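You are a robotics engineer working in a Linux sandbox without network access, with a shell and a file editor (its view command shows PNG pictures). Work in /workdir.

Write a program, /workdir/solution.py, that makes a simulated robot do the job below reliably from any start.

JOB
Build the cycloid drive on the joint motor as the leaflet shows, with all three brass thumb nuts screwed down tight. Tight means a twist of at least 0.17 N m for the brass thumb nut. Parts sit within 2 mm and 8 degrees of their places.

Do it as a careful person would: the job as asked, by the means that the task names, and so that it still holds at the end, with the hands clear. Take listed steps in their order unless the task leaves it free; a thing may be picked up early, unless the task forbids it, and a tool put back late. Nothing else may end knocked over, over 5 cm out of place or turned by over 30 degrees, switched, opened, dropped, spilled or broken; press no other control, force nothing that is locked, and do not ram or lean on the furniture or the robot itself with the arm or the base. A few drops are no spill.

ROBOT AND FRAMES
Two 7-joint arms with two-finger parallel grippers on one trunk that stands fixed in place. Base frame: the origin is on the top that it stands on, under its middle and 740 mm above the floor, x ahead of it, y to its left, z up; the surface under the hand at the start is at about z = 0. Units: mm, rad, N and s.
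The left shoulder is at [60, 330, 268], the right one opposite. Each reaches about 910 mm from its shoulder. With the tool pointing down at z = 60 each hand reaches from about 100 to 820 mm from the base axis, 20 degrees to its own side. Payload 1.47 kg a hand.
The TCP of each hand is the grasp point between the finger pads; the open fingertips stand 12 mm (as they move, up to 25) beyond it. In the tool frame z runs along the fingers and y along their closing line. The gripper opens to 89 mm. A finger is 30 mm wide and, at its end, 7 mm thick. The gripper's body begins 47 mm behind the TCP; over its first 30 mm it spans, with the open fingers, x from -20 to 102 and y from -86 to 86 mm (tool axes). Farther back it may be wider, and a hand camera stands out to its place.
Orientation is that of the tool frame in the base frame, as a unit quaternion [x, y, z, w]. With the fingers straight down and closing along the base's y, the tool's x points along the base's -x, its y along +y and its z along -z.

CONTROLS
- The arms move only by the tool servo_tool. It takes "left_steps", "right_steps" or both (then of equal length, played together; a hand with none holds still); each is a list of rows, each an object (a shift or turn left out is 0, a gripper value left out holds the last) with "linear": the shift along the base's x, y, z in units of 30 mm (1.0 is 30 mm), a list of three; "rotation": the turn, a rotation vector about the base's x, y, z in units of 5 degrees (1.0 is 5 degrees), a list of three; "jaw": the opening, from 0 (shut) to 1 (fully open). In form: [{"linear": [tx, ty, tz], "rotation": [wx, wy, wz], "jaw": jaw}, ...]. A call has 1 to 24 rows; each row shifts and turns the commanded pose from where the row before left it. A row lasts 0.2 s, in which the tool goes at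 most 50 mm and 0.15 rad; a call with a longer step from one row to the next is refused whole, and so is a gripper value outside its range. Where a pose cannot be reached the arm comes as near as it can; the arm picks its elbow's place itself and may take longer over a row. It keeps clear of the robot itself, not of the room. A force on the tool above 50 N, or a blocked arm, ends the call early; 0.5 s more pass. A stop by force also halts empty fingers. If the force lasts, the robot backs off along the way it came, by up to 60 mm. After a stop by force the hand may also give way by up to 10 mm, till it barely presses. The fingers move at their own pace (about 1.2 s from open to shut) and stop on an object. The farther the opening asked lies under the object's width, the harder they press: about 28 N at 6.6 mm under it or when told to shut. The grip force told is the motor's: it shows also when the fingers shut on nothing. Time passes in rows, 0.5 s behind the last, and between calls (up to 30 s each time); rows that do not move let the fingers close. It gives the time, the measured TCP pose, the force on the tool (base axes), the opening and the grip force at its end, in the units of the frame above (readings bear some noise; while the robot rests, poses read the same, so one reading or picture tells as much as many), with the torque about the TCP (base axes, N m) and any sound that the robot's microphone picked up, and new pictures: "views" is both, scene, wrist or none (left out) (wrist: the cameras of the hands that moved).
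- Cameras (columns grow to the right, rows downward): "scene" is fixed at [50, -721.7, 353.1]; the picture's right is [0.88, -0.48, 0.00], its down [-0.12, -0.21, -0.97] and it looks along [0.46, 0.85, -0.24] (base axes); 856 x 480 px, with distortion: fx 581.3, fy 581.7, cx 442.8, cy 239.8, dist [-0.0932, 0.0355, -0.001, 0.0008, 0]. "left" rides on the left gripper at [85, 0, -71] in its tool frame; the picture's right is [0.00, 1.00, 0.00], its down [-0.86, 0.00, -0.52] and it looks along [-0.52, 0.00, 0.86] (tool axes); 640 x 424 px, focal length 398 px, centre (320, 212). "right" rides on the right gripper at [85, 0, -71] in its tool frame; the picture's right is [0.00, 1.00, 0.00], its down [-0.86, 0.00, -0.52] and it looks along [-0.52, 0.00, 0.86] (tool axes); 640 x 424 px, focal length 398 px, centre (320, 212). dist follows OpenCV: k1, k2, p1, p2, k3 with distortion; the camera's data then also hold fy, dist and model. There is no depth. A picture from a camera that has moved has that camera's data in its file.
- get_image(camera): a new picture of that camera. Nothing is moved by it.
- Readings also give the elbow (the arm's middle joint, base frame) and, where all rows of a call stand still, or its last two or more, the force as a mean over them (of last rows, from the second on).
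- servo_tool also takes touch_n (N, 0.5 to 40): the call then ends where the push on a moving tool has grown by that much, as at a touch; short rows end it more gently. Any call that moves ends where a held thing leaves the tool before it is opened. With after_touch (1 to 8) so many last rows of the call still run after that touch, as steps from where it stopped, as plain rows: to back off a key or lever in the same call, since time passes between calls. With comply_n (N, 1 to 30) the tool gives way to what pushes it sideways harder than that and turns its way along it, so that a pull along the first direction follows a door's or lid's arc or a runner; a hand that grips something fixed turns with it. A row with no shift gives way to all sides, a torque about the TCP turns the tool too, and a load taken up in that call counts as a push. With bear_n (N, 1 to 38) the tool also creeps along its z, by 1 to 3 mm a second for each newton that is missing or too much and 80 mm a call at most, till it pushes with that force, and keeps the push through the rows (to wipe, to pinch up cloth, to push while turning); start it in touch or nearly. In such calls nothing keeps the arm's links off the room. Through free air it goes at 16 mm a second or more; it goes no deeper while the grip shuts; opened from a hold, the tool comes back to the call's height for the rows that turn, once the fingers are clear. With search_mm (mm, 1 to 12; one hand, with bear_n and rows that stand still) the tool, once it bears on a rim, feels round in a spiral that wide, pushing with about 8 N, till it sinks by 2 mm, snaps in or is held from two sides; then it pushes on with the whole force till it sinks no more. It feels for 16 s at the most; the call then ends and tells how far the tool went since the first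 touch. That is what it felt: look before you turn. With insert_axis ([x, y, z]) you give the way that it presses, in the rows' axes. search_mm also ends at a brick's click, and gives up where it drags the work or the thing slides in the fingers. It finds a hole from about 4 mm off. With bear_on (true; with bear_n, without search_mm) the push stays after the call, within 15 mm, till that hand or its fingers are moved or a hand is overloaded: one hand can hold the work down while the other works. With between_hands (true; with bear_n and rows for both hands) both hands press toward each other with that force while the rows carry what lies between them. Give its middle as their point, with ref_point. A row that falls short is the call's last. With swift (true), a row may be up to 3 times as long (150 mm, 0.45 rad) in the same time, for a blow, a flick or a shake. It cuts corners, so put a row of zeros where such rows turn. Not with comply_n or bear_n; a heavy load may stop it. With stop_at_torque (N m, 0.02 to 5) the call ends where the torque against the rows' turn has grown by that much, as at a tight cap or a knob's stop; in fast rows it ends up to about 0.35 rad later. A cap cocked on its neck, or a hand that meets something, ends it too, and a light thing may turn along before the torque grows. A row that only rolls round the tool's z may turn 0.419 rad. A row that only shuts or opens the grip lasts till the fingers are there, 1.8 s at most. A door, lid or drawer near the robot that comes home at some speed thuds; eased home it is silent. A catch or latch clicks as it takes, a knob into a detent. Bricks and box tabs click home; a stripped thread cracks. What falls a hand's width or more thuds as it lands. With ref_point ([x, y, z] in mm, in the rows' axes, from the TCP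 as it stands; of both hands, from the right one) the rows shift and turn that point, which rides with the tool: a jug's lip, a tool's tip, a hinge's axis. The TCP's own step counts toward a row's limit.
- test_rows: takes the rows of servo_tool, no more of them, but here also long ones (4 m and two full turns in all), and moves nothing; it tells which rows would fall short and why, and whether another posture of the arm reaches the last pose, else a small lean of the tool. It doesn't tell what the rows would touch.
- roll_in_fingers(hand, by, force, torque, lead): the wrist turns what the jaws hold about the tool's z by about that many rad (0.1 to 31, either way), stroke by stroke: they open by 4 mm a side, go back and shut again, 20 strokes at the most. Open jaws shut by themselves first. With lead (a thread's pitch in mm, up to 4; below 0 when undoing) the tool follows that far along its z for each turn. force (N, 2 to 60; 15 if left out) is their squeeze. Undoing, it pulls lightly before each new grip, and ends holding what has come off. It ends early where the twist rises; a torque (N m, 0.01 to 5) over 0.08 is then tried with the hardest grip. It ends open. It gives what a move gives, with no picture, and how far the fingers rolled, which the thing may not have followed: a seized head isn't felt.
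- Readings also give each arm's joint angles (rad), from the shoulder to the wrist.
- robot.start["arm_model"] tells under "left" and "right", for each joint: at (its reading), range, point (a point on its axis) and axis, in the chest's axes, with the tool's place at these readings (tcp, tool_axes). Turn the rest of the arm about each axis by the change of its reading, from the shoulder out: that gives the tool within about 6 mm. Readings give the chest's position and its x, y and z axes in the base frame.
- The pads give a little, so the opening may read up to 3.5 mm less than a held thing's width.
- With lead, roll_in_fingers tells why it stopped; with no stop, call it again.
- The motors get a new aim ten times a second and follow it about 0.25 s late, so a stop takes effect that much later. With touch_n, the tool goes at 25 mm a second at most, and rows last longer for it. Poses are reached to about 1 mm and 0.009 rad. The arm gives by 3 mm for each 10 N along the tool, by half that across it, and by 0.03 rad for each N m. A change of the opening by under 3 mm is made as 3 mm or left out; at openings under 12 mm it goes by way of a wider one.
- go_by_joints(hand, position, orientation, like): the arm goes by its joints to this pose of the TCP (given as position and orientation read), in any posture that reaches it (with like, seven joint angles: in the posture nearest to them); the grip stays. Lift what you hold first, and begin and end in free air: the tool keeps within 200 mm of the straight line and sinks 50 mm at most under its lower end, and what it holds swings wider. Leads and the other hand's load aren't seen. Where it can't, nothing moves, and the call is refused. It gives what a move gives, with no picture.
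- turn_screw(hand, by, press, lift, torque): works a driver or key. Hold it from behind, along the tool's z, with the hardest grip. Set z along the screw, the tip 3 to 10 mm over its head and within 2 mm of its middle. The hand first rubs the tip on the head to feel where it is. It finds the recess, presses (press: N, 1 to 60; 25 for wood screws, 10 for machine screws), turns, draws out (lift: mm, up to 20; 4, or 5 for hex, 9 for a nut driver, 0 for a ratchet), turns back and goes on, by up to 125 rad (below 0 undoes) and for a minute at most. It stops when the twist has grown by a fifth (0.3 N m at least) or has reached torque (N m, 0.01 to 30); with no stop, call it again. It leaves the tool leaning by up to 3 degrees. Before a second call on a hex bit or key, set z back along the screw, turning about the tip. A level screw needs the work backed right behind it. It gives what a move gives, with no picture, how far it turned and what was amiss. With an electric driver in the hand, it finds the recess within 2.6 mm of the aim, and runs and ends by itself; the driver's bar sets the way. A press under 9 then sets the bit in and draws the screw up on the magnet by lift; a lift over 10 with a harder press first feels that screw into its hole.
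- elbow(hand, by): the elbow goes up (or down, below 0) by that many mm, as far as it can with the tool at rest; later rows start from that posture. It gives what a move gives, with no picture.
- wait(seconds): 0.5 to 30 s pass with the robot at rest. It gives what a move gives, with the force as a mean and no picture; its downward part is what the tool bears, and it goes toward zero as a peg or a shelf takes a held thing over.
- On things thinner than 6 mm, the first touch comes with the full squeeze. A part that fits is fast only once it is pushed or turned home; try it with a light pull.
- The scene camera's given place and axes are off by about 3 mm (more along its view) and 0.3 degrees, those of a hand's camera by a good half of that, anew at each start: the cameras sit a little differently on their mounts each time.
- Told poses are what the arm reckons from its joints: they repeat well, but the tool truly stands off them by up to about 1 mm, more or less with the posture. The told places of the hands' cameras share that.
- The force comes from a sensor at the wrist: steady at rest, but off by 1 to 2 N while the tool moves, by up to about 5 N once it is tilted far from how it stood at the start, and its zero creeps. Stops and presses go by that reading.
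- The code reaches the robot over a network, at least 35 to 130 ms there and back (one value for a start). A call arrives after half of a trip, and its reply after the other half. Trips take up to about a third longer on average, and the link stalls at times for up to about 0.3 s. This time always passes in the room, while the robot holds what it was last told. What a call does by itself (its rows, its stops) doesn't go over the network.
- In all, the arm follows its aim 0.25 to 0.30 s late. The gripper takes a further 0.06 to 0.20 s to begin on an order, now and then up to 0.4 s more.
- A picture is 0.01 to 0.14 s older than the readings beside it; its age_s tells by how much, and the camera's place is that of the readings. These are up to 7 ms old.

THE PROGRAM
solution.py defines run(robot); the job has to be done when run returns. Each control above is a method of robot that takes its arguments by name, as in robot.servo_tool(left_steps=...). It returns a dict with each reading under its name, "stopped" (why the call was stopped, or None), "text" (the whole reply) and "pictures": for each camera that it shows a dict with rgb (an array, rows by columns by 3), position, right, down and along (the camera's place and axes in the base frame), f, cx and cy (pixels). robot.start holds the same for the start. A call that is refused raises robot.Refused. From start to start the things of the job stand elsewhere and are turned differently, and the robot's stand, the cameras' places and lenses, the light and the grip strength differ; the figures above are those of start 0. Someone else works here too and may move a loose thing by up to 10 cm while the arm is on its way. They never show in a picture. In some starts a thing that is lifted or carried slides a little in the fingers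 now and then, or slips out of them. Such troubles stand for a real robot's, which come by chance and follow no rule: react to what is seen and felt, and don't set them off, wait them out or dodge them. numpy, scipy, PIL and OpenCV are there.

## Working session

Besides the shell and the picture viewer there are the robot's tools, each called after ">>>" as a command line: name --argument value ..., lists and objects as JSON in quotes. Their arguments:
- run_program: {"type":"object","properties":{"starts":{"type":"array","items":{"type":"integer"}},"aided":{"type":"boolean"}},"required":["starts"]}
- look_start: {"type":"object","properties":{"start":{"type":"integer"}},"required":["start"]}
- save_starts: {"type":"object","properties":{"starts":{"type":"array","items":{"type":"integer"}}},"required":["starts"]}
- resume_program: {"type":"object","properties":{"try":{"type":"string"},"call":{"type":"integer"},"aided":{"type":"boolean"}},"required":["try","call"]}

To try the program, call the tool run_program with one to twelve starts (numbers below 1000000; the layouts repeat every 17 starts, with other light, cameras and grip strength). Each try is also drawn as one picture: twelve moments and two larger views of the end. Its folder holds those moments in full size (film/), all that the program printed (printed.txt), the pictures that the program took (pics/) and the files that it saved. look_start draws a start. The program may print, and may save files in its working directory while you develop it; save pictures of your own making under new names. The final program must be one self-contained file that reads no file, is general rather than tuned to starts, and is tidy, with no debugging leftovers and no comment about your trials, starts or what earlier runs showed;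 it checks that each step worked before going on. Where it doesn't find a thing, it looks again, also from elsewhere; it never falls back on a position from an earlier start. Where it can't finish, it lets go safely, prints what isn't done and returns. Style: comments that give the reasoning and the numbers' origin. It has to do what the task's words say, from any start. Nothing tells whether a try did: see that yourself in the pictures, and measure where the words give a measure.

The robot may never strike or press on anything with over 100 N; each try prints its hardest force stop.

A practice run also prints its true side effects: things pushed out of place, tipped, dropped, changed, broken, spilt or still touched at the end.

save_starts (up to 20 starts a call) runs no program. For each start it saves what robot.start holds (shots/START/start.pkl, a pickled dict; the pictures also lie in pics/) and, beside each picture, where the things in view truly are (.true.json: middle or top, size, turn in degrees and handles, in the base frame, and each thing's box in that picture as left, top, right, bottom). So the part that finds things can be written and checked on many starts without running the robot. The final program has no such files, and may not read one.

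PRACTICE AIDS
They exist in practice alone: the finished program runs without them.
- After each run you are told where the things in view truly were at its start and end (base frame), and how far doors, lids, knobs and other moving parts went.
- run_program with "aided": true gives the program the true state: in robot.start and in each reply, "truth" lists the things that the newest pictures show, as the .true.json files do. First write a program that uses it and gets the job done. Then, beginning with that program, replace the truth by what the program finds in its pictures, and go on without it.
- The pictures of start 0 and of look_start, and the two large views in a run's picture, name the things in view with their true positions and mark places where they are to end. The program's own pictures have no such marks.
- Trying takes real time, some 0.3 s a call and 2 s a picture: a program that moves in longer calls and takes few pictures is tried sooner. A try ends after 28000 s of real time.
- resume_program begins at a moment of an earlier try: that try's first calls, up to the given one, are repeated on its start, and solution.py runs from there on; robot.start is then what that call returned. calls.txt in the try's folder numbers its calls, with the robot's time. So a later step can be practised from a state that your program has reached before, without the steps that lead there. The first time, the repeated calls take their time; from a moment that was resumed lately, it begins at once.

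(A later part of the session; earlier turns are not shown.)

View /workdir/pics/layouts.png

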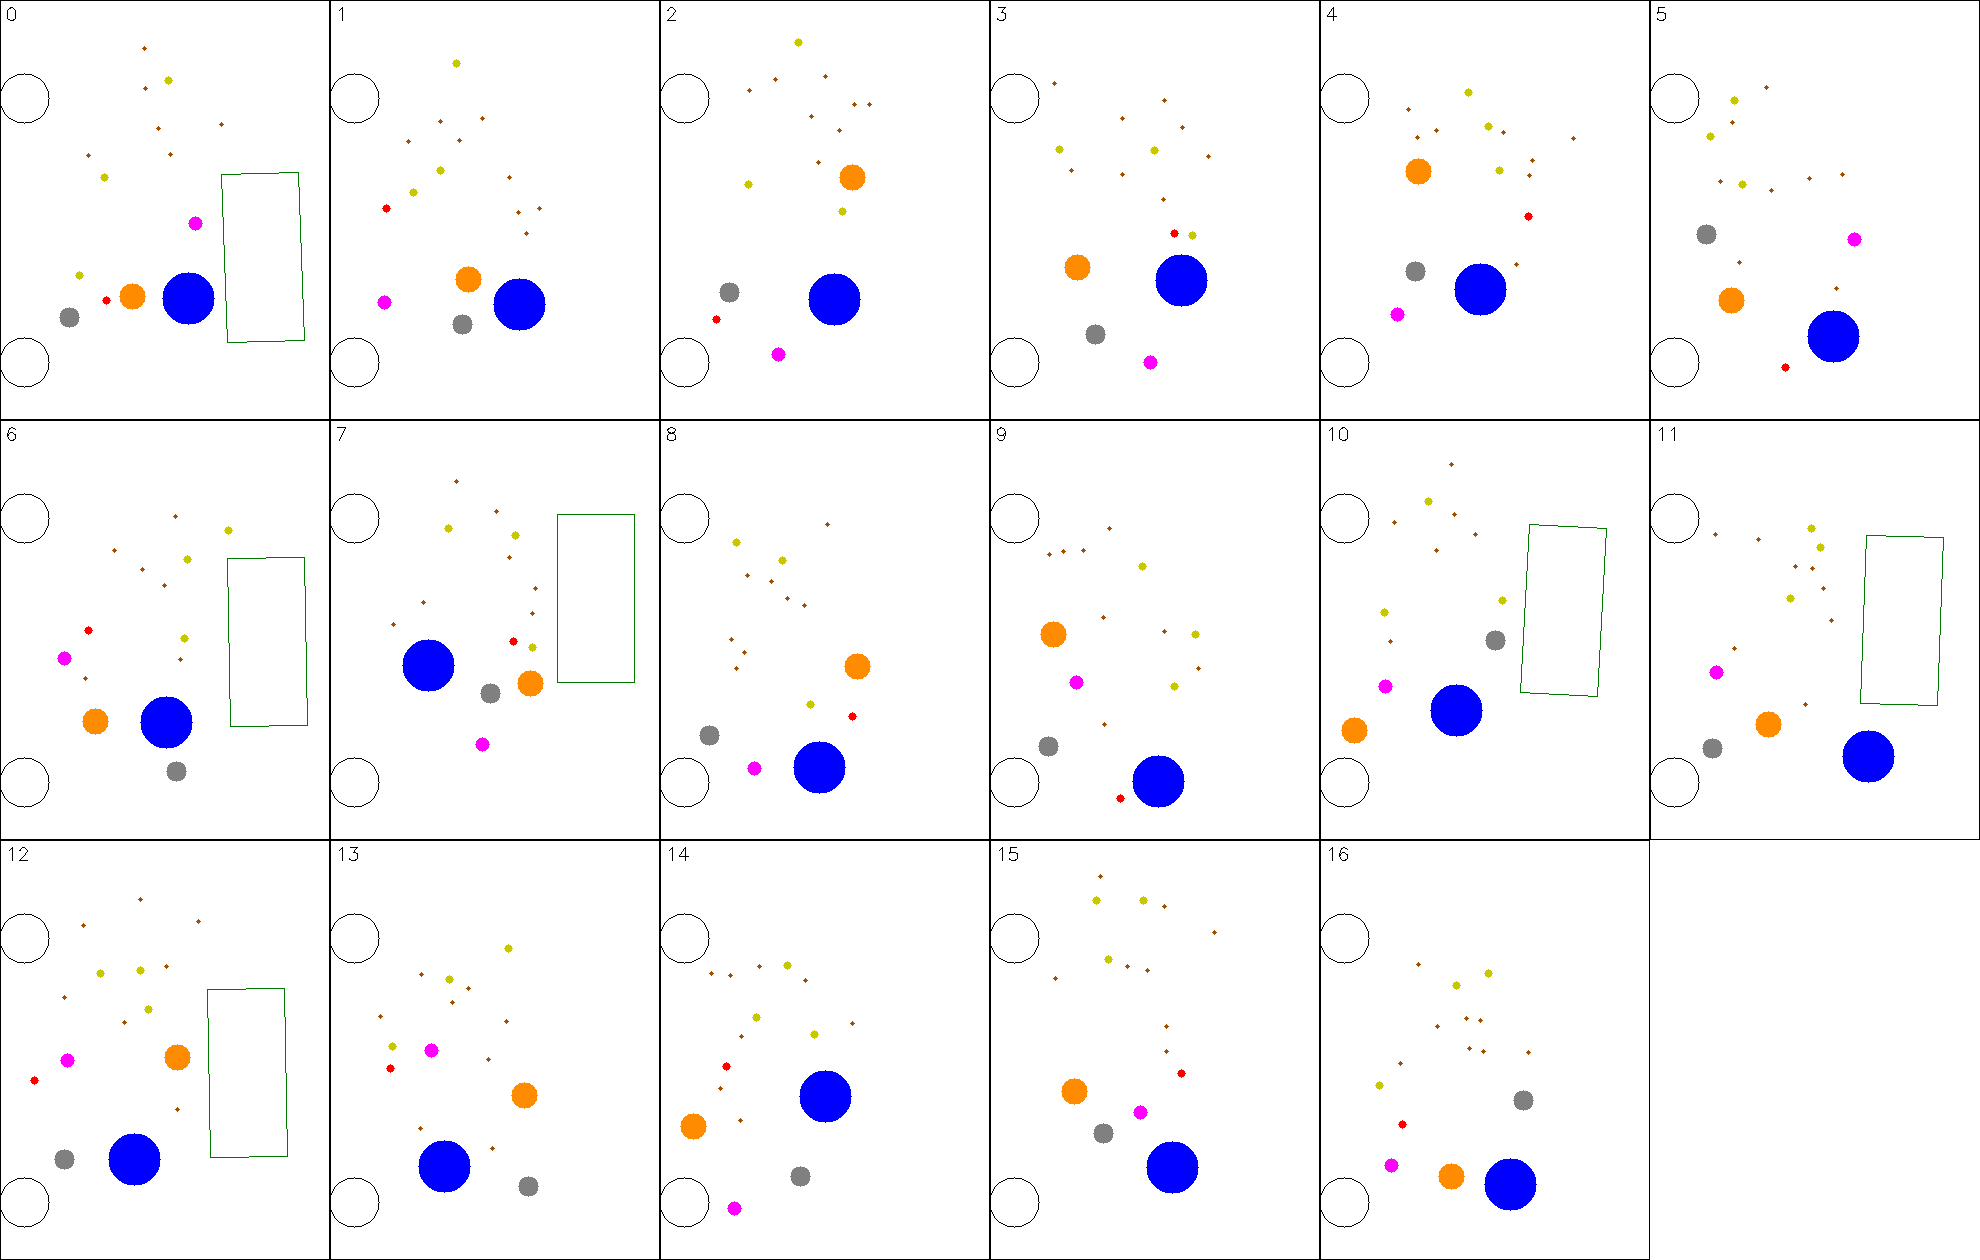

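View /workdir/pics/scenes1.png

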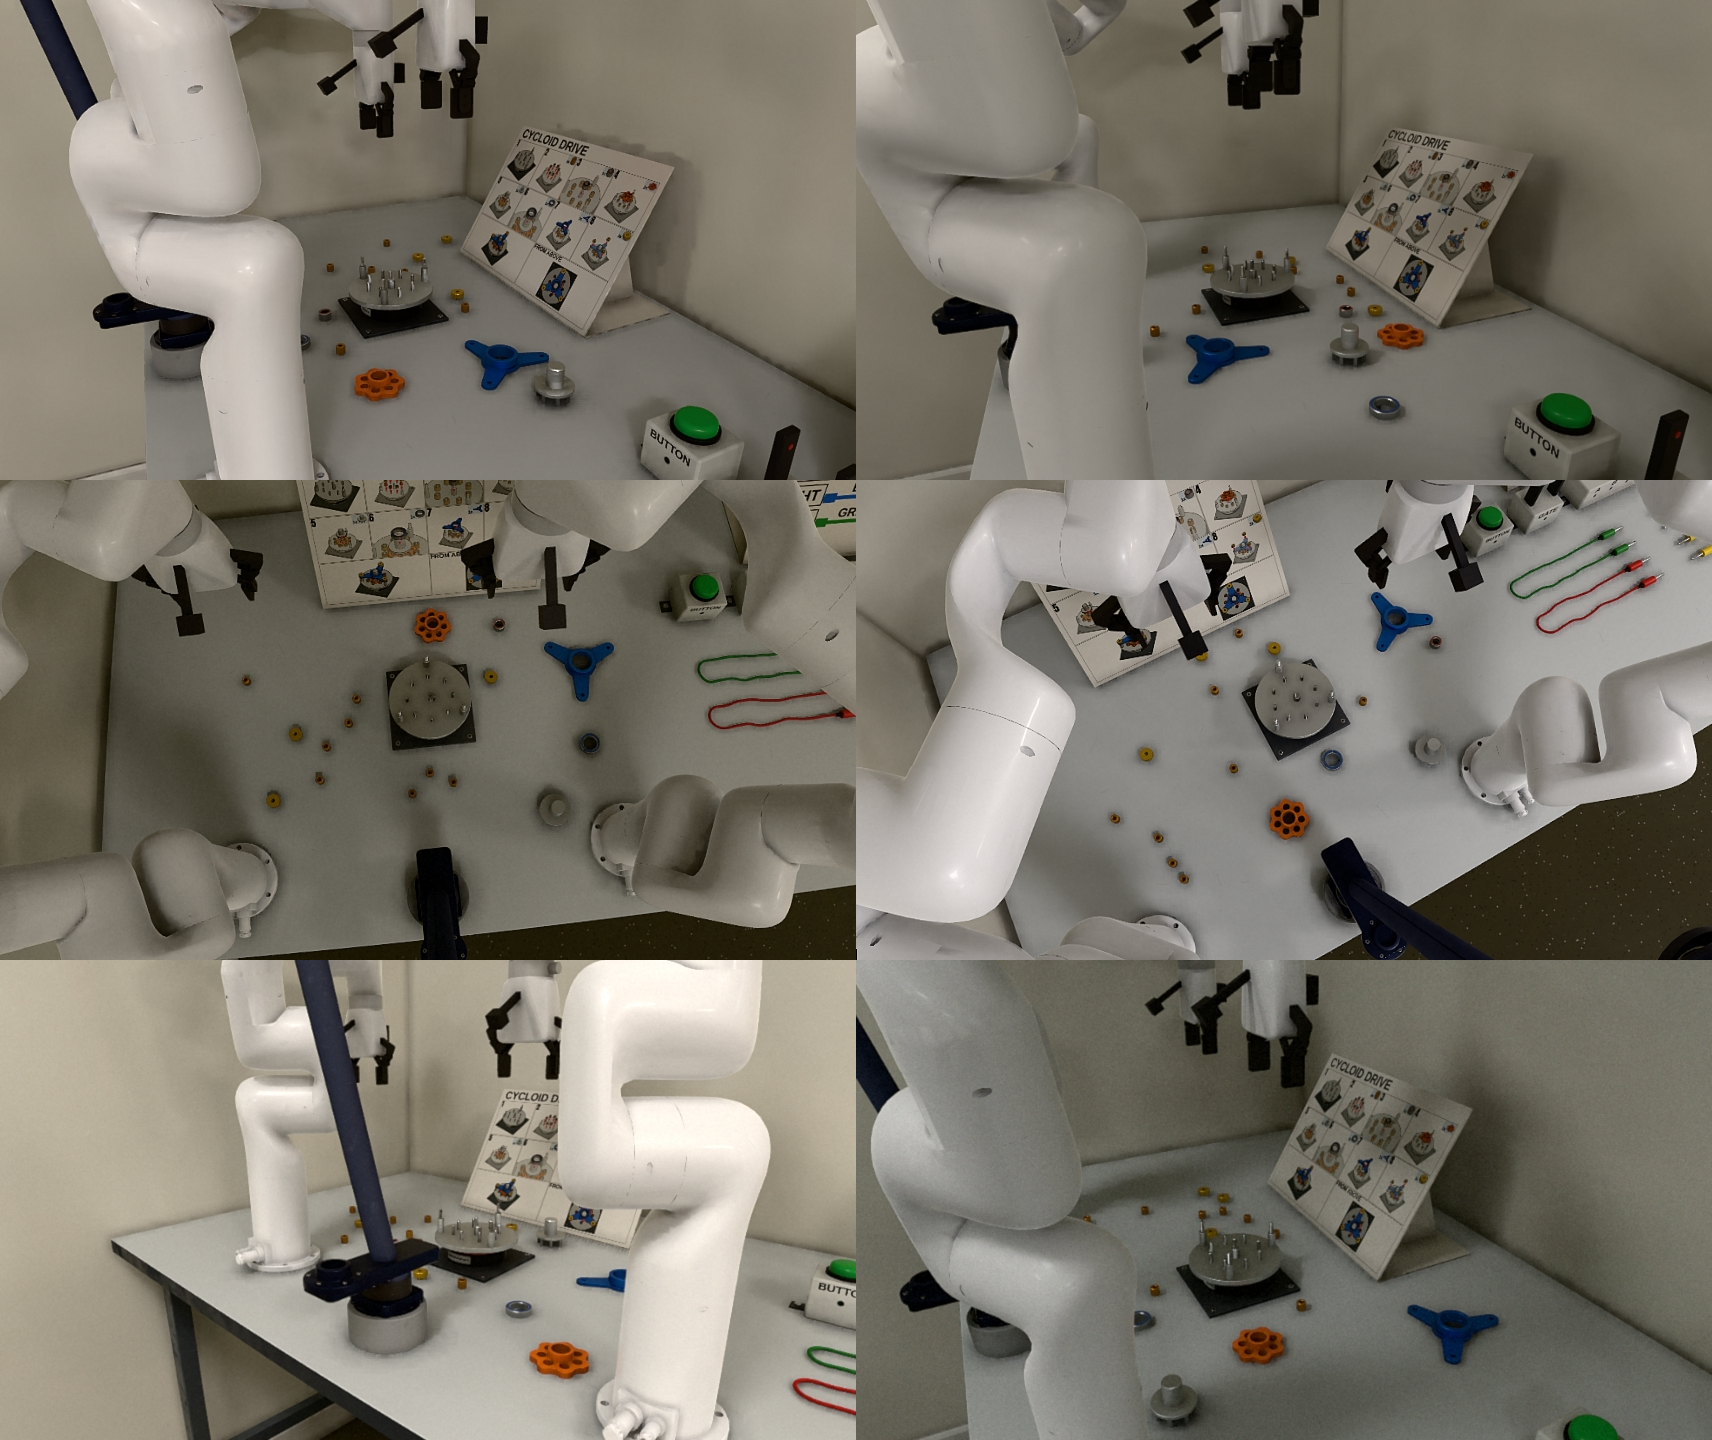

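```bash
mkdir -p /workdir/dev; cd /workdir; cat > dev/base.py <<'EOF'
import numpy as np, cv2, pickle
from scipy.spatial.transform import Rotation as Rot

DOWN = np.diag([-1., 1., -1.])
CAM_P = np.array([85., 0, -71])
def Rz(a): return Rot.from_rotvec([0,0,a]).as_matrix()
def Ry(a): return Rot.from_rotvec([0,a,0]).as_matrix()
def Rx(a): return Rot.from_rotvec([a,0,0]).as_matrix()
TILT = np.arctan2(.5159,.8567)

class Arm:
    def __init__(s, robot, side):
        s.r, s.side = robot, side
        s.take(robot.start)
    def take(s, o):
        s.o = o
        s.p = np.array(o[s.side+'_position'], float)
        s.R = Rot.from_quat(o[s.side+'_orientation']).as_matrix()
        s.w = o[s.side+'_gripper_width']
        s.f = np.array(o[s.side+'_force'])
        s.q = np.array(o[s.side+'_joint angles'])
        return o
    def rows(s, p, R, step=45., jaw=None, turn=.14):
        d = np.asarray(p, float) - s.p
        w = Rot.from_matrix(R @ s.R.T).as_rotvec()
        n = int(max(1, np.ceil(np.linalg.norm(d)/step), np.ceil(np.linalg.norm(w)/turn)))
        row = {'linear': list(d/n/30), 'rotation': list(np.degrees(w)/n/5)}
        if jaw is not None: row['jaw'] = jaw
        return [dict(row) for _ in range(n)]
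    def play(s, rows, **k):
        for i in range(0, len(rows), 24):
            o = s.take(s.r.servo_tool(**{s.side+'_steps': rows[i:i+24]}, **k))
            if o['stopped']: print('STOP', o['stopped']); break
        return o
    def go(s, p, R=None, step=45., jaw=None, **k):
        R = s.R if R is None else R
        o = s.play(s.rows(p, R, step, jaw), **k)
        e = s.p - p
        print(s.side, 'go', np.round(p,1), 'err', np.round(e,2), 'rot', np.round(Rot.from_matrix(s.R@R.T).as_rotvec(),4), 'q', s.q, 't', o['t'])
        return o
    def pic(s):
        o = s.r.get_image(camera=s.side)
        return o['pictures'][s.side]
    def cam_to(s, target, dist, yaw=0., pitch=0.):
        """camera looks at target; pitch 0 = straight down, + = forward"""
        R = Rz(yaw) @ Ry(TILT - pitch) @ DOWN
        along = R @ np.array([-np.sin(TILT), 0, np.cos(TILT)])
        c = np.asarray(target, float) - dist*along
        return c - R @ CAM_P, R
EOF
cat dev/base.py > solution.py; cat >> solution.py <<'EOF'

def run(robot):
    L, R = Arm(robot,'left'), Arm(robot,'right')
    P = {}
    def shot(a, name):
        P[name] = a.pic(); 
        P[name]['tcp']=a.p; P[name]['R']=a.R
    # leaflet
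    for j,(x,z) in enumerate([(660,205),(625,135),(590,55)]):
        for i,y in enumerate([80,-20,-120,-220]):
            p,Rm = R.cam_to([x,y,z], 190, 0, np.radians(55 if j<2 else 45))
            R.go(p,Rm); shot(R,f'leaf{j}{i}')
    R.go([420,-20,250], DOWN)
    p,Rm = R.cam_to([340,20,40], 300); R.go(p,Rm); shot(R,'motor_top')
    p,Rm = R.cam_to([340,20,40], 200); R.go(p,Rm); shot(R,'motor_top2')
    p,Rm = R.cam_to([340,20,40], 200,0,TILT); R.go(p,Rm); shot(R,'motor_obl')
    o = robot.get_image(camera='scene')
    print({k:v for k,v in o.items() if k!='pictures'})
    pickle.dump(P, open('P.pkl','wb'))
EOF
```

```text
(no output)
```

>>> run_program --starts '[0]' --aided true

```text
start 0: the program ran to its end; ended at 30 s after 32 calls; force stops 0; side effects: none; picture: runs/002_start0/film.png
truly, at the start (base frame, mm): bronze roller middle [397.0, 255.0, 7.0], turned -110.0 degrees; bronze roller middle [221.0, 187.0, 7.0], turned 35.0 degrees; bronze roller middle [553.0, 264.0, 7.0], turned 132.0 degrees; bronze roller middle [360.0, 454.0, 7.0], turned 80.0 degrees; bronze roller middle [363.0, 354.0, 7.0], turned -90.0 degrees; bronze roller middle [425.0, 188.0, 7.0], turned -5.0 degrees; small bearing middle [266.0, -175.0, 7.0], turned 74.0 degrees; large bearing middle [488.0, 16.0, 5.0], turned -72.0 degrees; lobed disc middle [332.0, -166.0, 9.0], turned -86.0 degrees; output hub middle [174.0, -219.0, 25.0], turned 143.0 degrees; three-armed cover middle [471.0, -170.0, 9.0], turned -89.0 degrees; brass thumb nut middle [198.0, -113.0, 7.0], turned 128.0 degrees; brass thumb nut middle [421.0, 373.0, 7.0], turned -65.0 degrees; brass thumb nut middle [262.0, 131.0, 7.0], turned -130.0 degrees; cycloid drive leaflet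 middle [657.0, -69.0, 133.0], turned -88.0 degrees
truly, at the end (base frame, mm): bronze roller middle [397.0, 255.0, 7.0], turned -110.0 degrees; bronze roller middle [221.0, 187.0, 7.0], turned 35.0 degrees; bronze roller middle [553.0, 264.0, 7.0], turned 132.0 degrees; bronze roller middle [392.0, 136.0, 7.0], turned -126.0 degrees; bronze roller middle [360.0, 454.0, 7.0], turned 80.0 degrees; bronze roller middle [363.0, 354.0, 7.0], turned -90.0 degrees; bronze roller middle [425.0, 188.0, 7.0], turned -5.0 degrees; small bearing middle [266.0, -175.0, 7.0], turned 74.0 degrees; large bearing middle [488.0, 16.0, 5.0], turned -72.0 degrees; lobed disc middle [332.0, -166.0, 9.0], turned -86.0 degrees; output hub middle [174.0, -219.0, 25.0], turned 143.0 degrees; three-armed cover middle [471.0, -170.0, 9.0], turned -89.0 degrees; brass thumb nut middle [198.0, -113.0, 7.0], turned 128.0 degrees; brass thumb nut middle [421.0, 373.0, 7.0], turned -65.0 degrees; brass thumb nut middle [262.0, 131.0, 7.0], turned -130.0 degrees; cycloid drive leaflet middle [657.0, -69.0, 133.0], turned -88.0 degrees
 0.0005] q [ 0.41   0.456  0.311  1.744  0.218  1.389 -2.508] t 28.2
right go [321.8  20.  140.3] err [ 0.08  0.   -0.13] rot [-0.004 -0.006  0.   ] q [ 0.555  0.012  0.377  2.299 -0.014  0.833 -2.199] t 29.7
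{'stopped': None, 'text': 'taken', 'taken': '', 'truth': [{'name': 'bronze roller', 'centre': [397.0, 255.0, 7.0], 'size': [14.0, 14.0, 14.0], 'yaw': -110.0, 'tilt': 0, 'foot_top_z': [0.0, 14.0]}, {'name': 'bronze roller', 'centre': [221.0, 187.0, 7.0], 'size': [14.0, 14.0, 14.0], 'yaw': 35.0, 'tilt': 0, 'foot_top_z': [0.0, 14.0]}, {'name': 'bronze roller', 'centre': [553.0, 264.0, 7.0], 'size': [14.0, 14.0, 14.0], 'yaw': 132.0, 'tilt': 0, 'foot_top_z': [0.0, 14.0]}, {'name': 'bronze roller', 'centre': [392.0, 136.0, 7.0], 'size': [14.0, 14.0, 14.0], 'yaw': -126.0, 'tilt': 0, 'foot_top_z': [0.0, 14.0]}, {'name': 'bronze roller', 'centre': [360.0, 454.0, 7.0], 'size': [14.0, 14.0, 14.0], 'yaw': 80.0, 'tilt': 0, 'foot_top_z': [0.0, 14.0]}, {'name': 'bronze roller', 'centre': [363.0, 354.0, 7.0], 'size': [14.0, 14.0, 14.0], 'yaw': -90.0, 'tilt': 0, 'foot_top_z': [0.0, 14.0]}, {'name': 'bronze roller', 'centre': [425.0, 188.0, 7.0], 'size': [14.0, 14.0, 14.0], 'yaw': -5.0, 'tilt': 0, 'foot_top_z': [0.0, 14.0]}, {'name': 'small bearing', 'centre': [266.0, -175.0, 7.0], 'size': [22.0, 22.0, 14.0], 'yaw': 74.0, 'tilt': 0, 'foot_top_z': [0.0, 14.0]}, {'name': 'large bearing', 'centre': [488.0, 16.0, 5.0], 'size': [37.0, 37.0, 10.0], 'yaw': -72.0, 'tilt': 0, 'foot_top_z': [0.0, 10.0]}, {'name': 'lobed disc', 'centre': [332.0, -166.0, 9.0], 'size': [68.0, 70.0, 18.0], 'yaw': -86.0, 'tilt': 0, 'foot_top_z': [0.0, 18.0]}, {'name': 'output hub', 'centre': [174.0, -219.0, 25.0], 'size': [54.0, 54.0, 50.0], 'yaw': 143.0, 'tilt': 0, 'foot_top_z': [0.0, 50.0]}, {'name': 'three-armed cover', 'centre': [471.0, -170.0, 9.0], 'size': [131.0, 116.0, 18.0], 'yaw': -89.0, 'tilt': 0, 'foot_top_z': [0.0, 18.0]}, {'name': 'brass thumb nut', 'centre': [198.0, -113.0, 7.0], 'size': [24.0, 24.0, 13.0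], 'yaw': 128.0, 'tilt': 0, 'foot_top_z': [0.0, 13.0]}, {'name': 'brass thumb nut', 'centre': [421.0, 373.0, 7.0], 'size': [24.0, 24.0, 13.0], 'yaw': -65.0, 'tilt': 0, 'foot_top_z': [0.0, 13.0]}, {'name': 'brass thumb nut', 'centre': [262.0, 131.0, 7.0], 'size': [24.0, 24.0, 13.0], 'yaw': -130.0, 'tilt': 0, 'foot_top_z': [0.0, 13.0]}, {'name': 'cycloid drive leaflet', 'centre': [657.0, -69.0, 133.0], 'size': [420.0, 193.0, 265.0], 'yaw': -88.0, 'tilt': 0, 'foot_top_z': [0.0, 265.0]}]}
```

```bash
cd /workdir; ls runs/002_start0 runs/002_start0/*/; cat runs/002_start0/printed.txt | cut -c1-200; head -5 runs/002_start0/calls.txt | cut -c1-300; python3 -c "
import pickle,numpy as np,cv2
P=pickle.load(open('runs/002_start0/P.pkl','rb'))
for j in range(3):
    ims=[P[f'leaf{j}{i}']['rgb'][::-1,::-1,::-1] for i in range(4)]
    W=np.vstack([np.hstack(ims[:2]),np.hstack(ims[2:])])
    W=cv2.resize(W,None,fx=1.5,fy=1.5,interpolation=cv2.INTER_CUBIC)
    cv2.imwrite(f'pics/leaf{j}.png',np.clip(W*1.4,0,255).astype('uint8'))
W=np.hstack([P[k]['rgb'][:,:,::-1] for k in ('motor_top','motor_top2','motor_obl')]);cv2.imwrite('pics/motor.png',W)
"
```

```text
runs/002_start0:
P.pkl
calls.txt
film
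film.png
pics
printed.txt
solution.py

runs/002_start0/film/:
00_0s.png
01_6s.png
02_6s.png
03_12s.png
04_18s.png
05_18s.png
06_23s.png
07_23s.png
08_28s.png
09_30s.png
10_30s.png
11_30s.png

runs/002_start0/pics/:
000_left.json
000_left.png
000_right.json
000_right.png
000_scene.json
000_scene.png
002_right.json
002_right.png
004_right.json
004_right.png
007_right.json
007_right.png
009_right.json
009_right.png
011_right.json
011_right.png
014_right.json
014_right.png
016_right.json
016_right.png
018_right.json
018_right.png
021_right.json
021_right.png
023_right.json
023_right.png
025_right.json
025_right.png
027_right.json
027_right.png
031_right.json
031_right.png
034_right.json
034_right.png
036_right.json
036_right.png
037_scene.json
037_scene.png
right go [610.9  80.  283.6] err [-0.16 -0.6   1.21] rot [0.002  0.0051 0.0004] q [ 0.614  0.501  0.143  1.321 -0.396  1.037 -2.26 ] t 2.5
right go [610.9 -20.  283.6] err [ 0.24  1.8  -1.09] rot [-0.0039 -0.0032 -0.0008] q [ 0.463  0.276  0.134  1.663 -0.349  0.878 -2.374] t 4.6
right go [ 610.9 -120.   283.6] err [-0.46 -0.5   0.01] rot [-0.002  -0.0032 -0.0004] q [ 0.319  0.103  0.096  1.895 -0.255  0.771 -2.58 ] t 6.0
right go [ 610.9 -220.   283.6] err [0.64 0.3  0.71] rot [0.0031 0.0031 0.0047] q [ 0.202  0.003  0.017  2.019 -0.129  0.716 -2.845] t 7.3
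right go [575.9  80.  213.6] err [-0.26 -1.6   0.01] rot [-0.0039 -0.0032 -0.0008] q [ 0.627  0.442  0.141  1.607 -0.471  0.836 -2.121] t 10.2
right go [575.9 -20.  213.6] err [ 0.04  1.   -0.09] rot [ 0.0067 -0.0012 -0.0027] q [ 0.475  0.236  0.134  1.915 -0.419  0.681 -2.253] t 12.3
right go [ 575.9 -120.   213.6] err [-0.06 -0.2  -1.09] rot [0.     0.0031 0.    ] q [ 0.333  0.079  0.093  2.129 -0.325  0.576 -2.477] t 13.6
right go [ 575.9 -220.   213.6] err [0.14 0.   1.21] rot [0.     0.0031 0.    ] q [ 0.222 -0.03   0.007  2.265 -0.19   0.508 -2.766] t 14.9
right go [555.3  80.  140.9] err [-0.05 -0.8  -0.43] rot [-0.0057 -0.0073 -0.0027] q [ 0.606  0.543  0.161  1.614 -0.346  0.834 -2.19 ] t 17.8
right go [555.3 -20.  140.9] err [0.45 0.8  0.07] rot [0.0037 0.0009 0.0025] q [ 0.438  0.351  0.169  1.915 -0.298  0.698 -2.339] t 20.2
right go [ 555.3 -120.   140.9] err [-0.35  0.5  -0.33] rot [ 0.0057 -0.0011  0.0027] q [ 0.274  0.197  0.155  2.138 -0.223  0.595 -2.55 ] t 21.5
right go [ 555.3 -220.   140.9] err [-1.15 -0.4  -0.43] rot [-0.0042  0.0048  0.0015] q [ 0.129  0.099  0.105  2.269 -0.134  0.546 -2.805] t 22.8
right go [420 -20 250] err [ 0.1  0.3 -0.1] rot [-0.006 -0.006 -0.006] q [ 0.37   0.005  0.346  1.97  -0.01   1.166 -2.416] t 24.7
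right go [376.2  20.  235.3] err [ 0.71 -0.6   0.57] rot [ 0.0077  0.0008 -0.0021] q [ 0.405  0.354  0.311  1.593  0.246  1.625 -2.464] t 26.9
right go [376.2  20.  135.3] err [-0.49 -0.1  -0.03] rot [-0.0019  0.0066  0.0005] q [ 0.41   0.456  0.311  1.744  0.218  1.389 -2.508] t 28.2
right go [321.8  20.  140.3] err [ 0.08  0.   -0.13] rot [-0.004 -0.006  0.   ] q [ 0.555  0.012  0.377  2.299 -0.014  0.833 -2.199] t 29.7
{'stopped': None, 'text': 'taken', 'taken': '', 'truth': [{'name': 'bronze roller', 'centre': [397.0, 255.0, 7.0], 'size': [14.0, 14.0, 14.0], 'yaw': -110.0, 'tilt': 0, 'foot_top_z': [0.0, 14.0]}, {'n
1 2.5 s servo_tool
2 2.5 s get_image
3 4.6 s servo_tool
4 4.6 s get_image
5 6.0 s servo_tool
```

View /workdir/pics/leaf0.png

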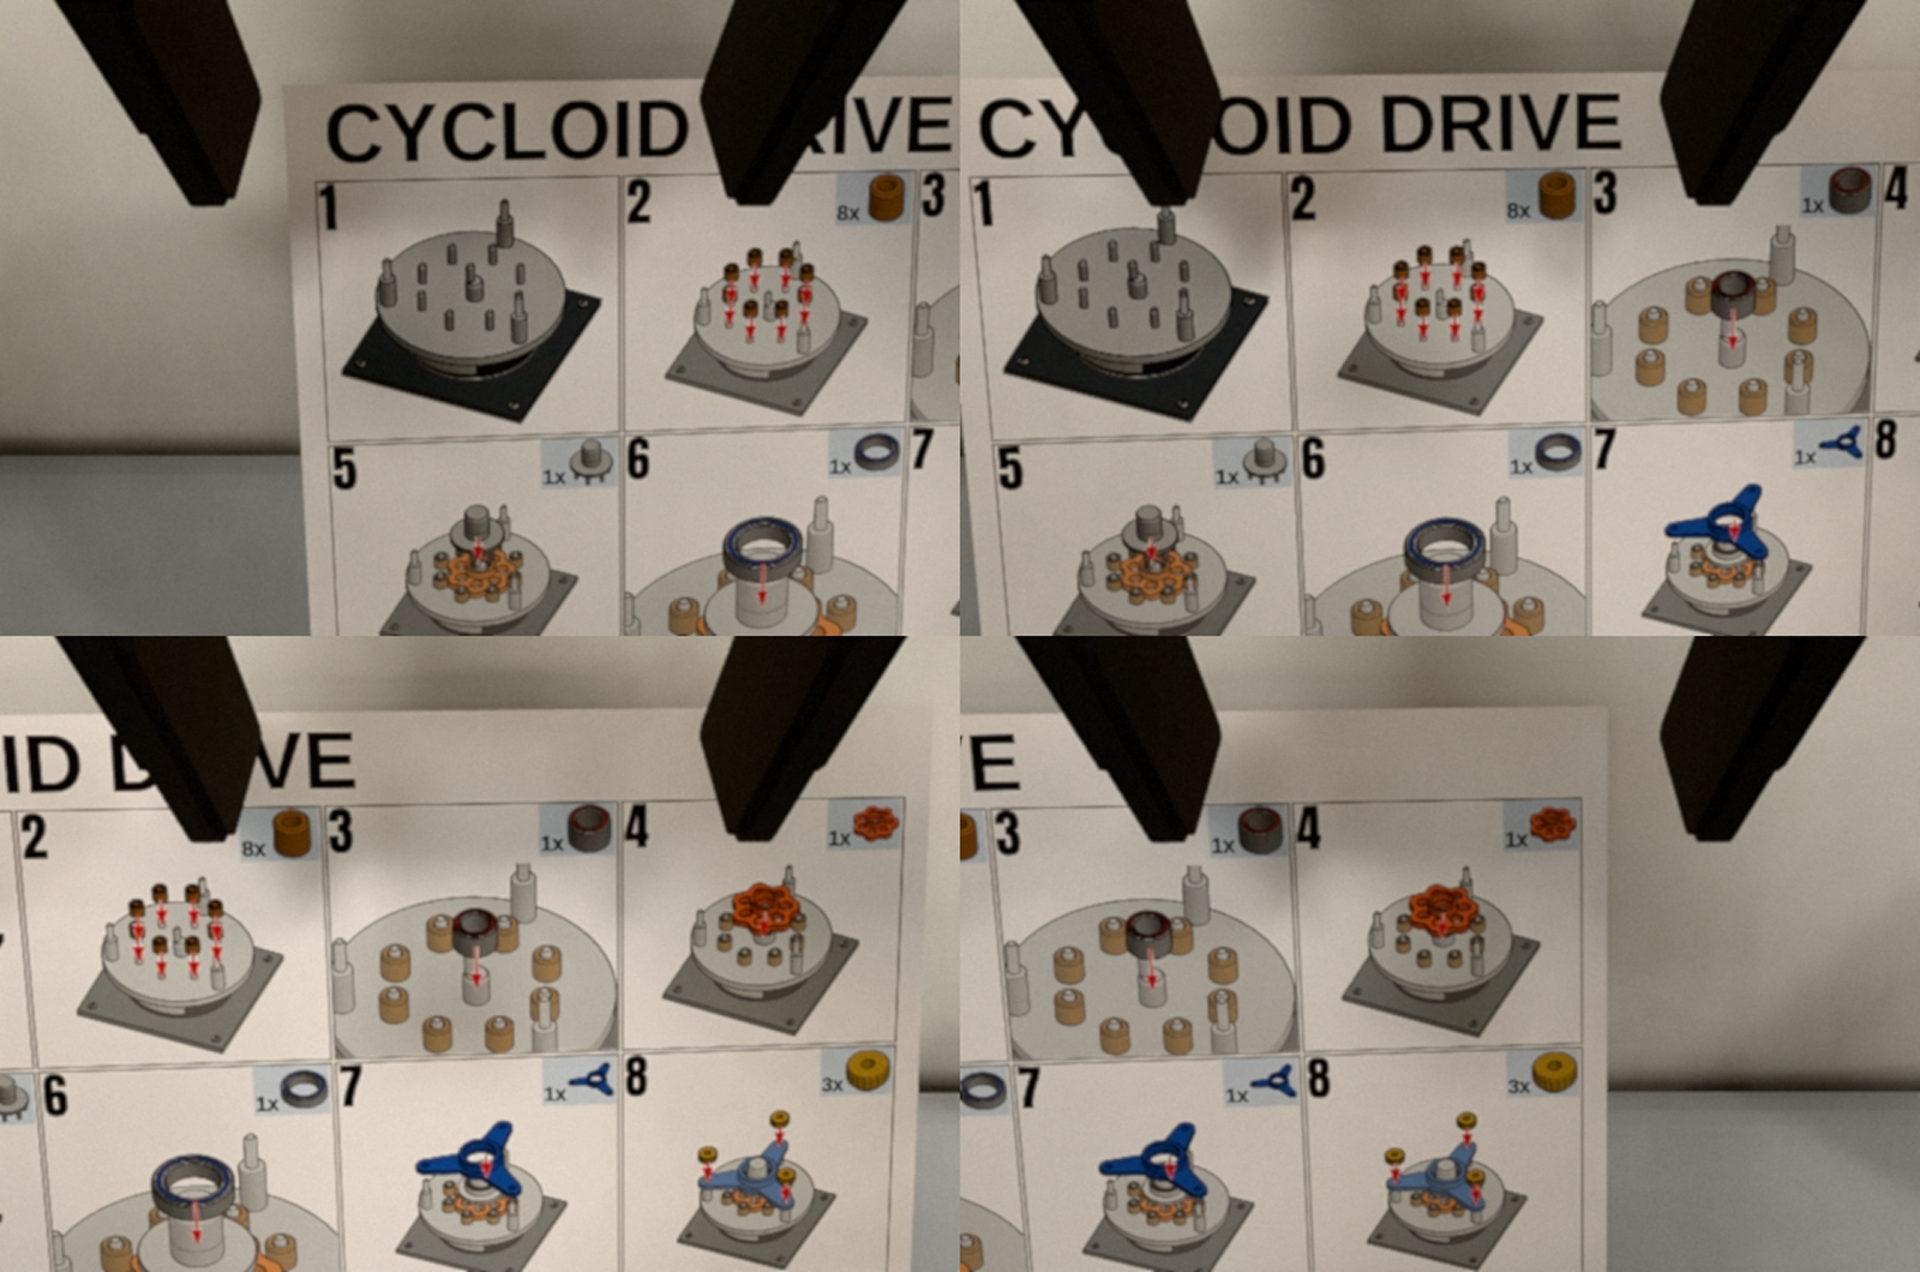

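View /workdir/pics/leaf2.png

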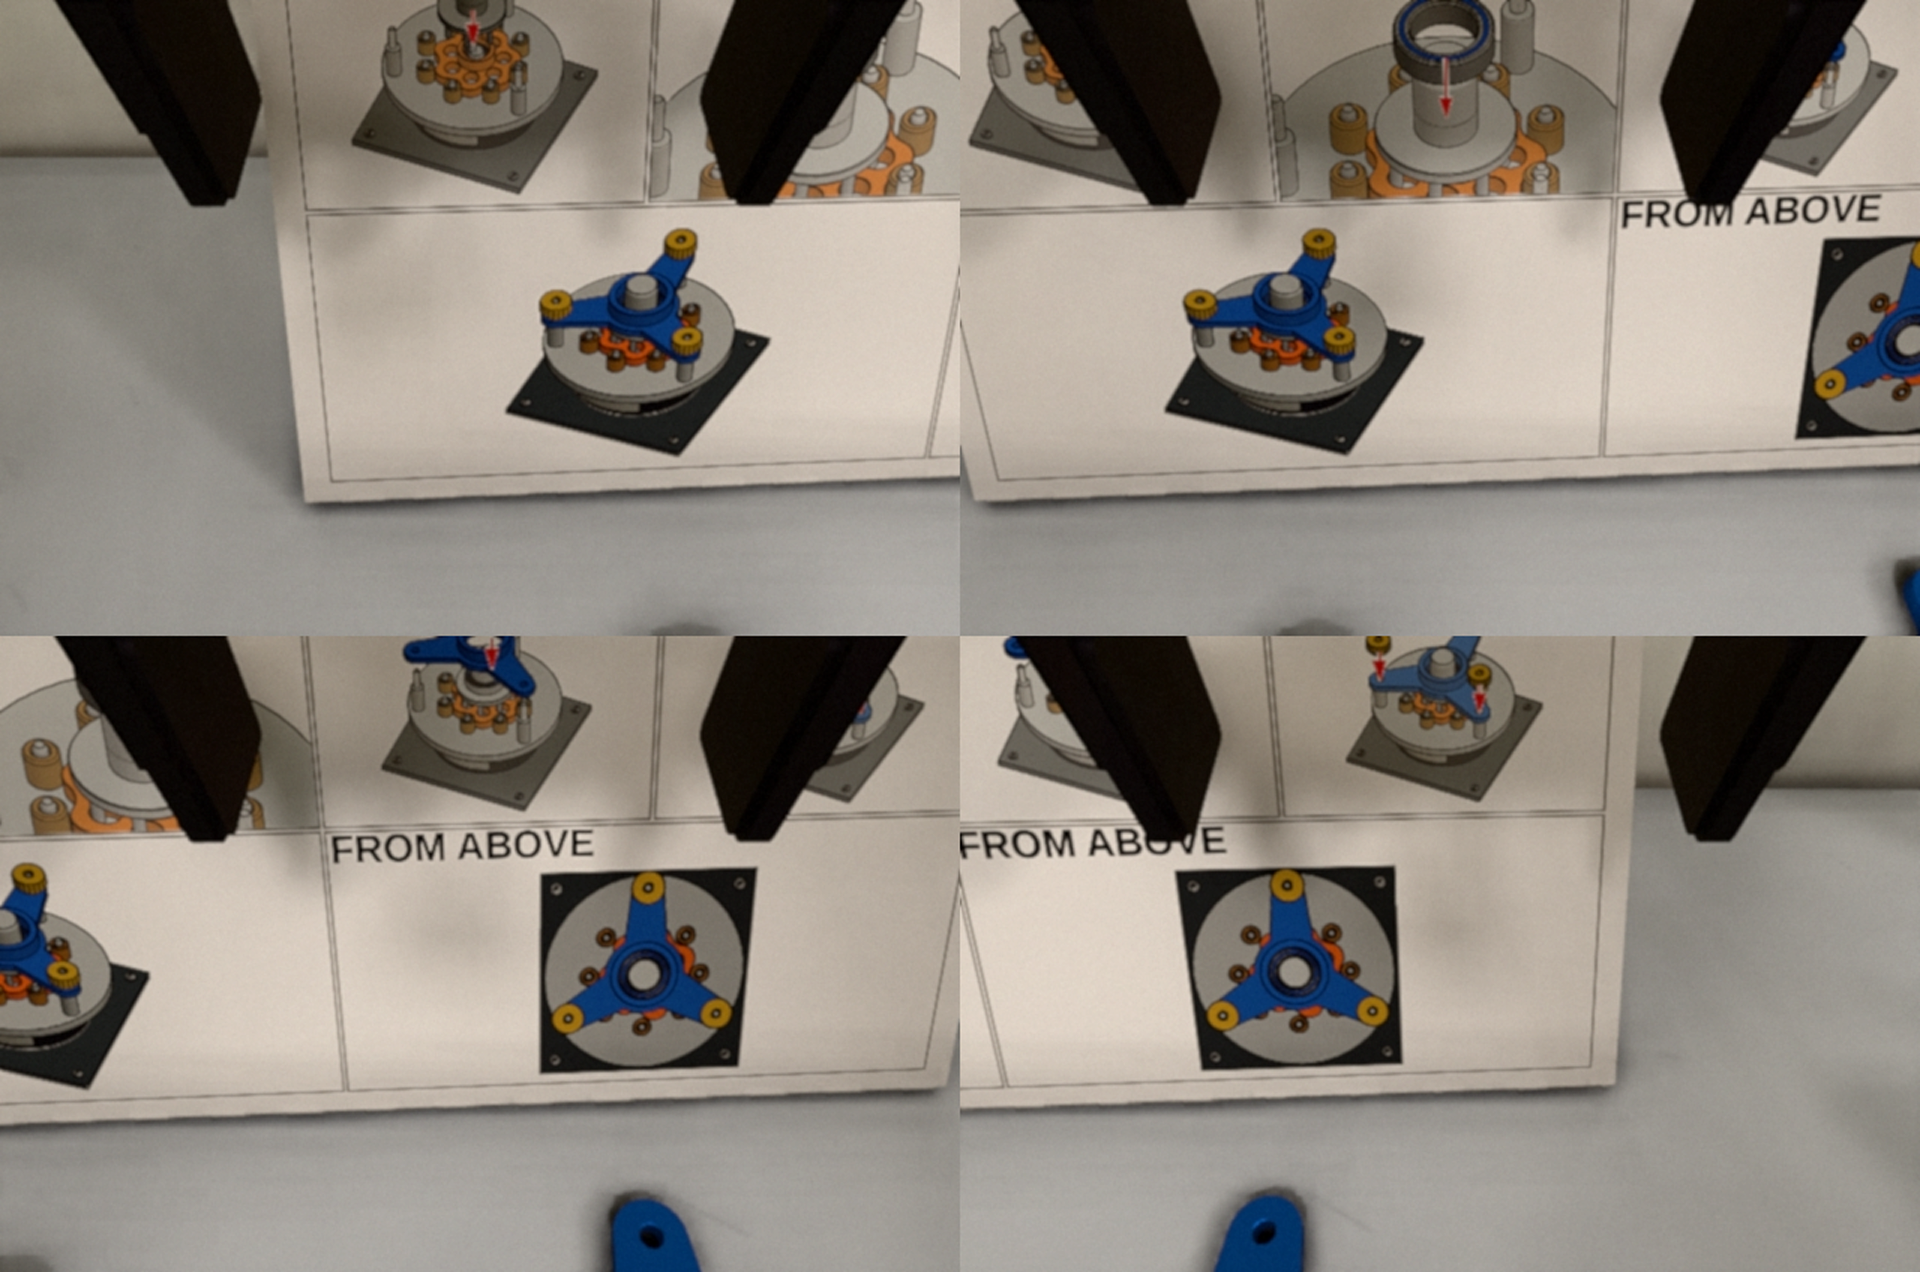

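View /workdir/pics/motor.png

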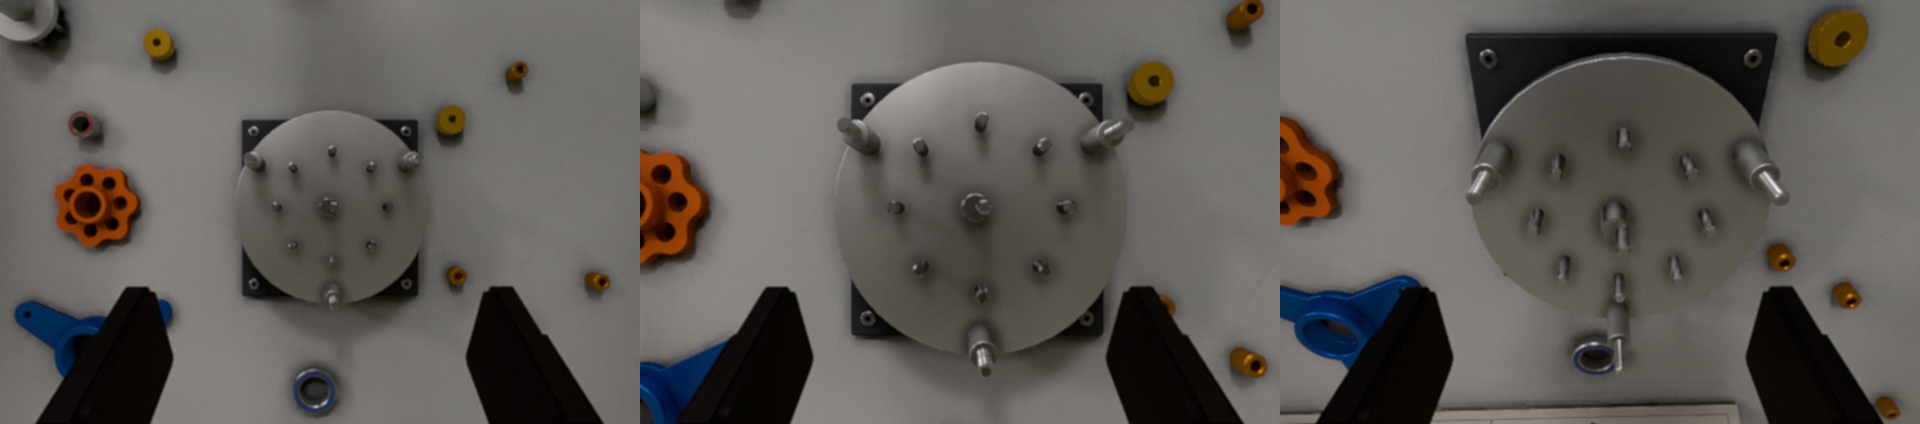

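```bash
cd /workdir; cat dev/base.py > solution.py; cat >> solution.py <<'EOF'

def run(robot):
    L, R = Arm(robot,'left'), Arm(robot,'right')
    P = {}
    def shot(a, name):
        P[name] = a.pic(); 
        P[name]['tcp']=a.p; P[name]['R']=a.R
    R.go([420,-100,200], DOWN)
    # motion test
    def step(d, w=(0,0,0), n=1, z=0):
        p0=R.p.copy(); R0=R.R.copy()
        o=R.play([{'linear':list(np.array(d)/30/n),'rotation':list(np.degrees(w)/5/n)}]*n+[{}]*z)
        print('step',d,w,n,z,'->',np.round(R.p-p0,2),np.round(Rot.from_matrix(R.R@R0.T).as_rotvec(),4),'abs',R.p,R.o['right_orientation'],R.f,o['t'])
    for i in range(3): step([0,0,0])
    for i in range(6): step([.3,0,0])
    for i in range(4): step([-.5,0,0])
    for i in range(4): step([0,.3,0])
    for i in range(4): step([0,0,-.3])
    for i in range(2): step([0,0,0],(0,.004,0))
    for i in range(3): step([0,0,-20],n=4,z=2)
    for i in range(3): step([0,0,20],n=1,z=0); step([0,0,0])
    print(R.o['text'])
    def views(a,name,c,d0,extra=()):
        for k,(d,yaw,pit) in enumerate([(d0,0,0),(d0,0,TILT+.25)]+list(extra)):
            p,Rm=a.cam_to(c,d,yaw,pit); a.go(p,Rm); shot(a,f'{name}{k}')
        a.go(a.p+[0,0,60])
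    views(R,'disc',[332,-166,10],135)
    views(R,'cover',[471,-170,10],165)
    views(R,'sb',[266,-175,10],135)
    R.go([300,-200,150])
    views(R,'hub',[174,-219,25],165,[(165,0,-.5)])
    R.go([300,-100,180],DOWN)
    views(R,'nut',[198,-113,10],135)
    R.go([300,-100,180],DOWN)
    R.go([420,0,180],DOWN)
    views(R,'lb',[488,16,10],135)
    R.go([420,0,180],DOWN)
    views(R,'motor',[337,28,40],175,[(175,0,TILT),(175,.8,TILT),(175,1.57,TILT),(175,1.57,0),(175,1.57,1.0),(175,.8,1.0),(175,0.3,-.5)])
    R.go([420,-200,250],DOWN)
    L.go([420,300,200],DOWN)
    views(L,'roller',[397,255,10],130)
    pickle.dump(P, open('P.pkl','wb'))
EOF
```

```text
(no output)
```

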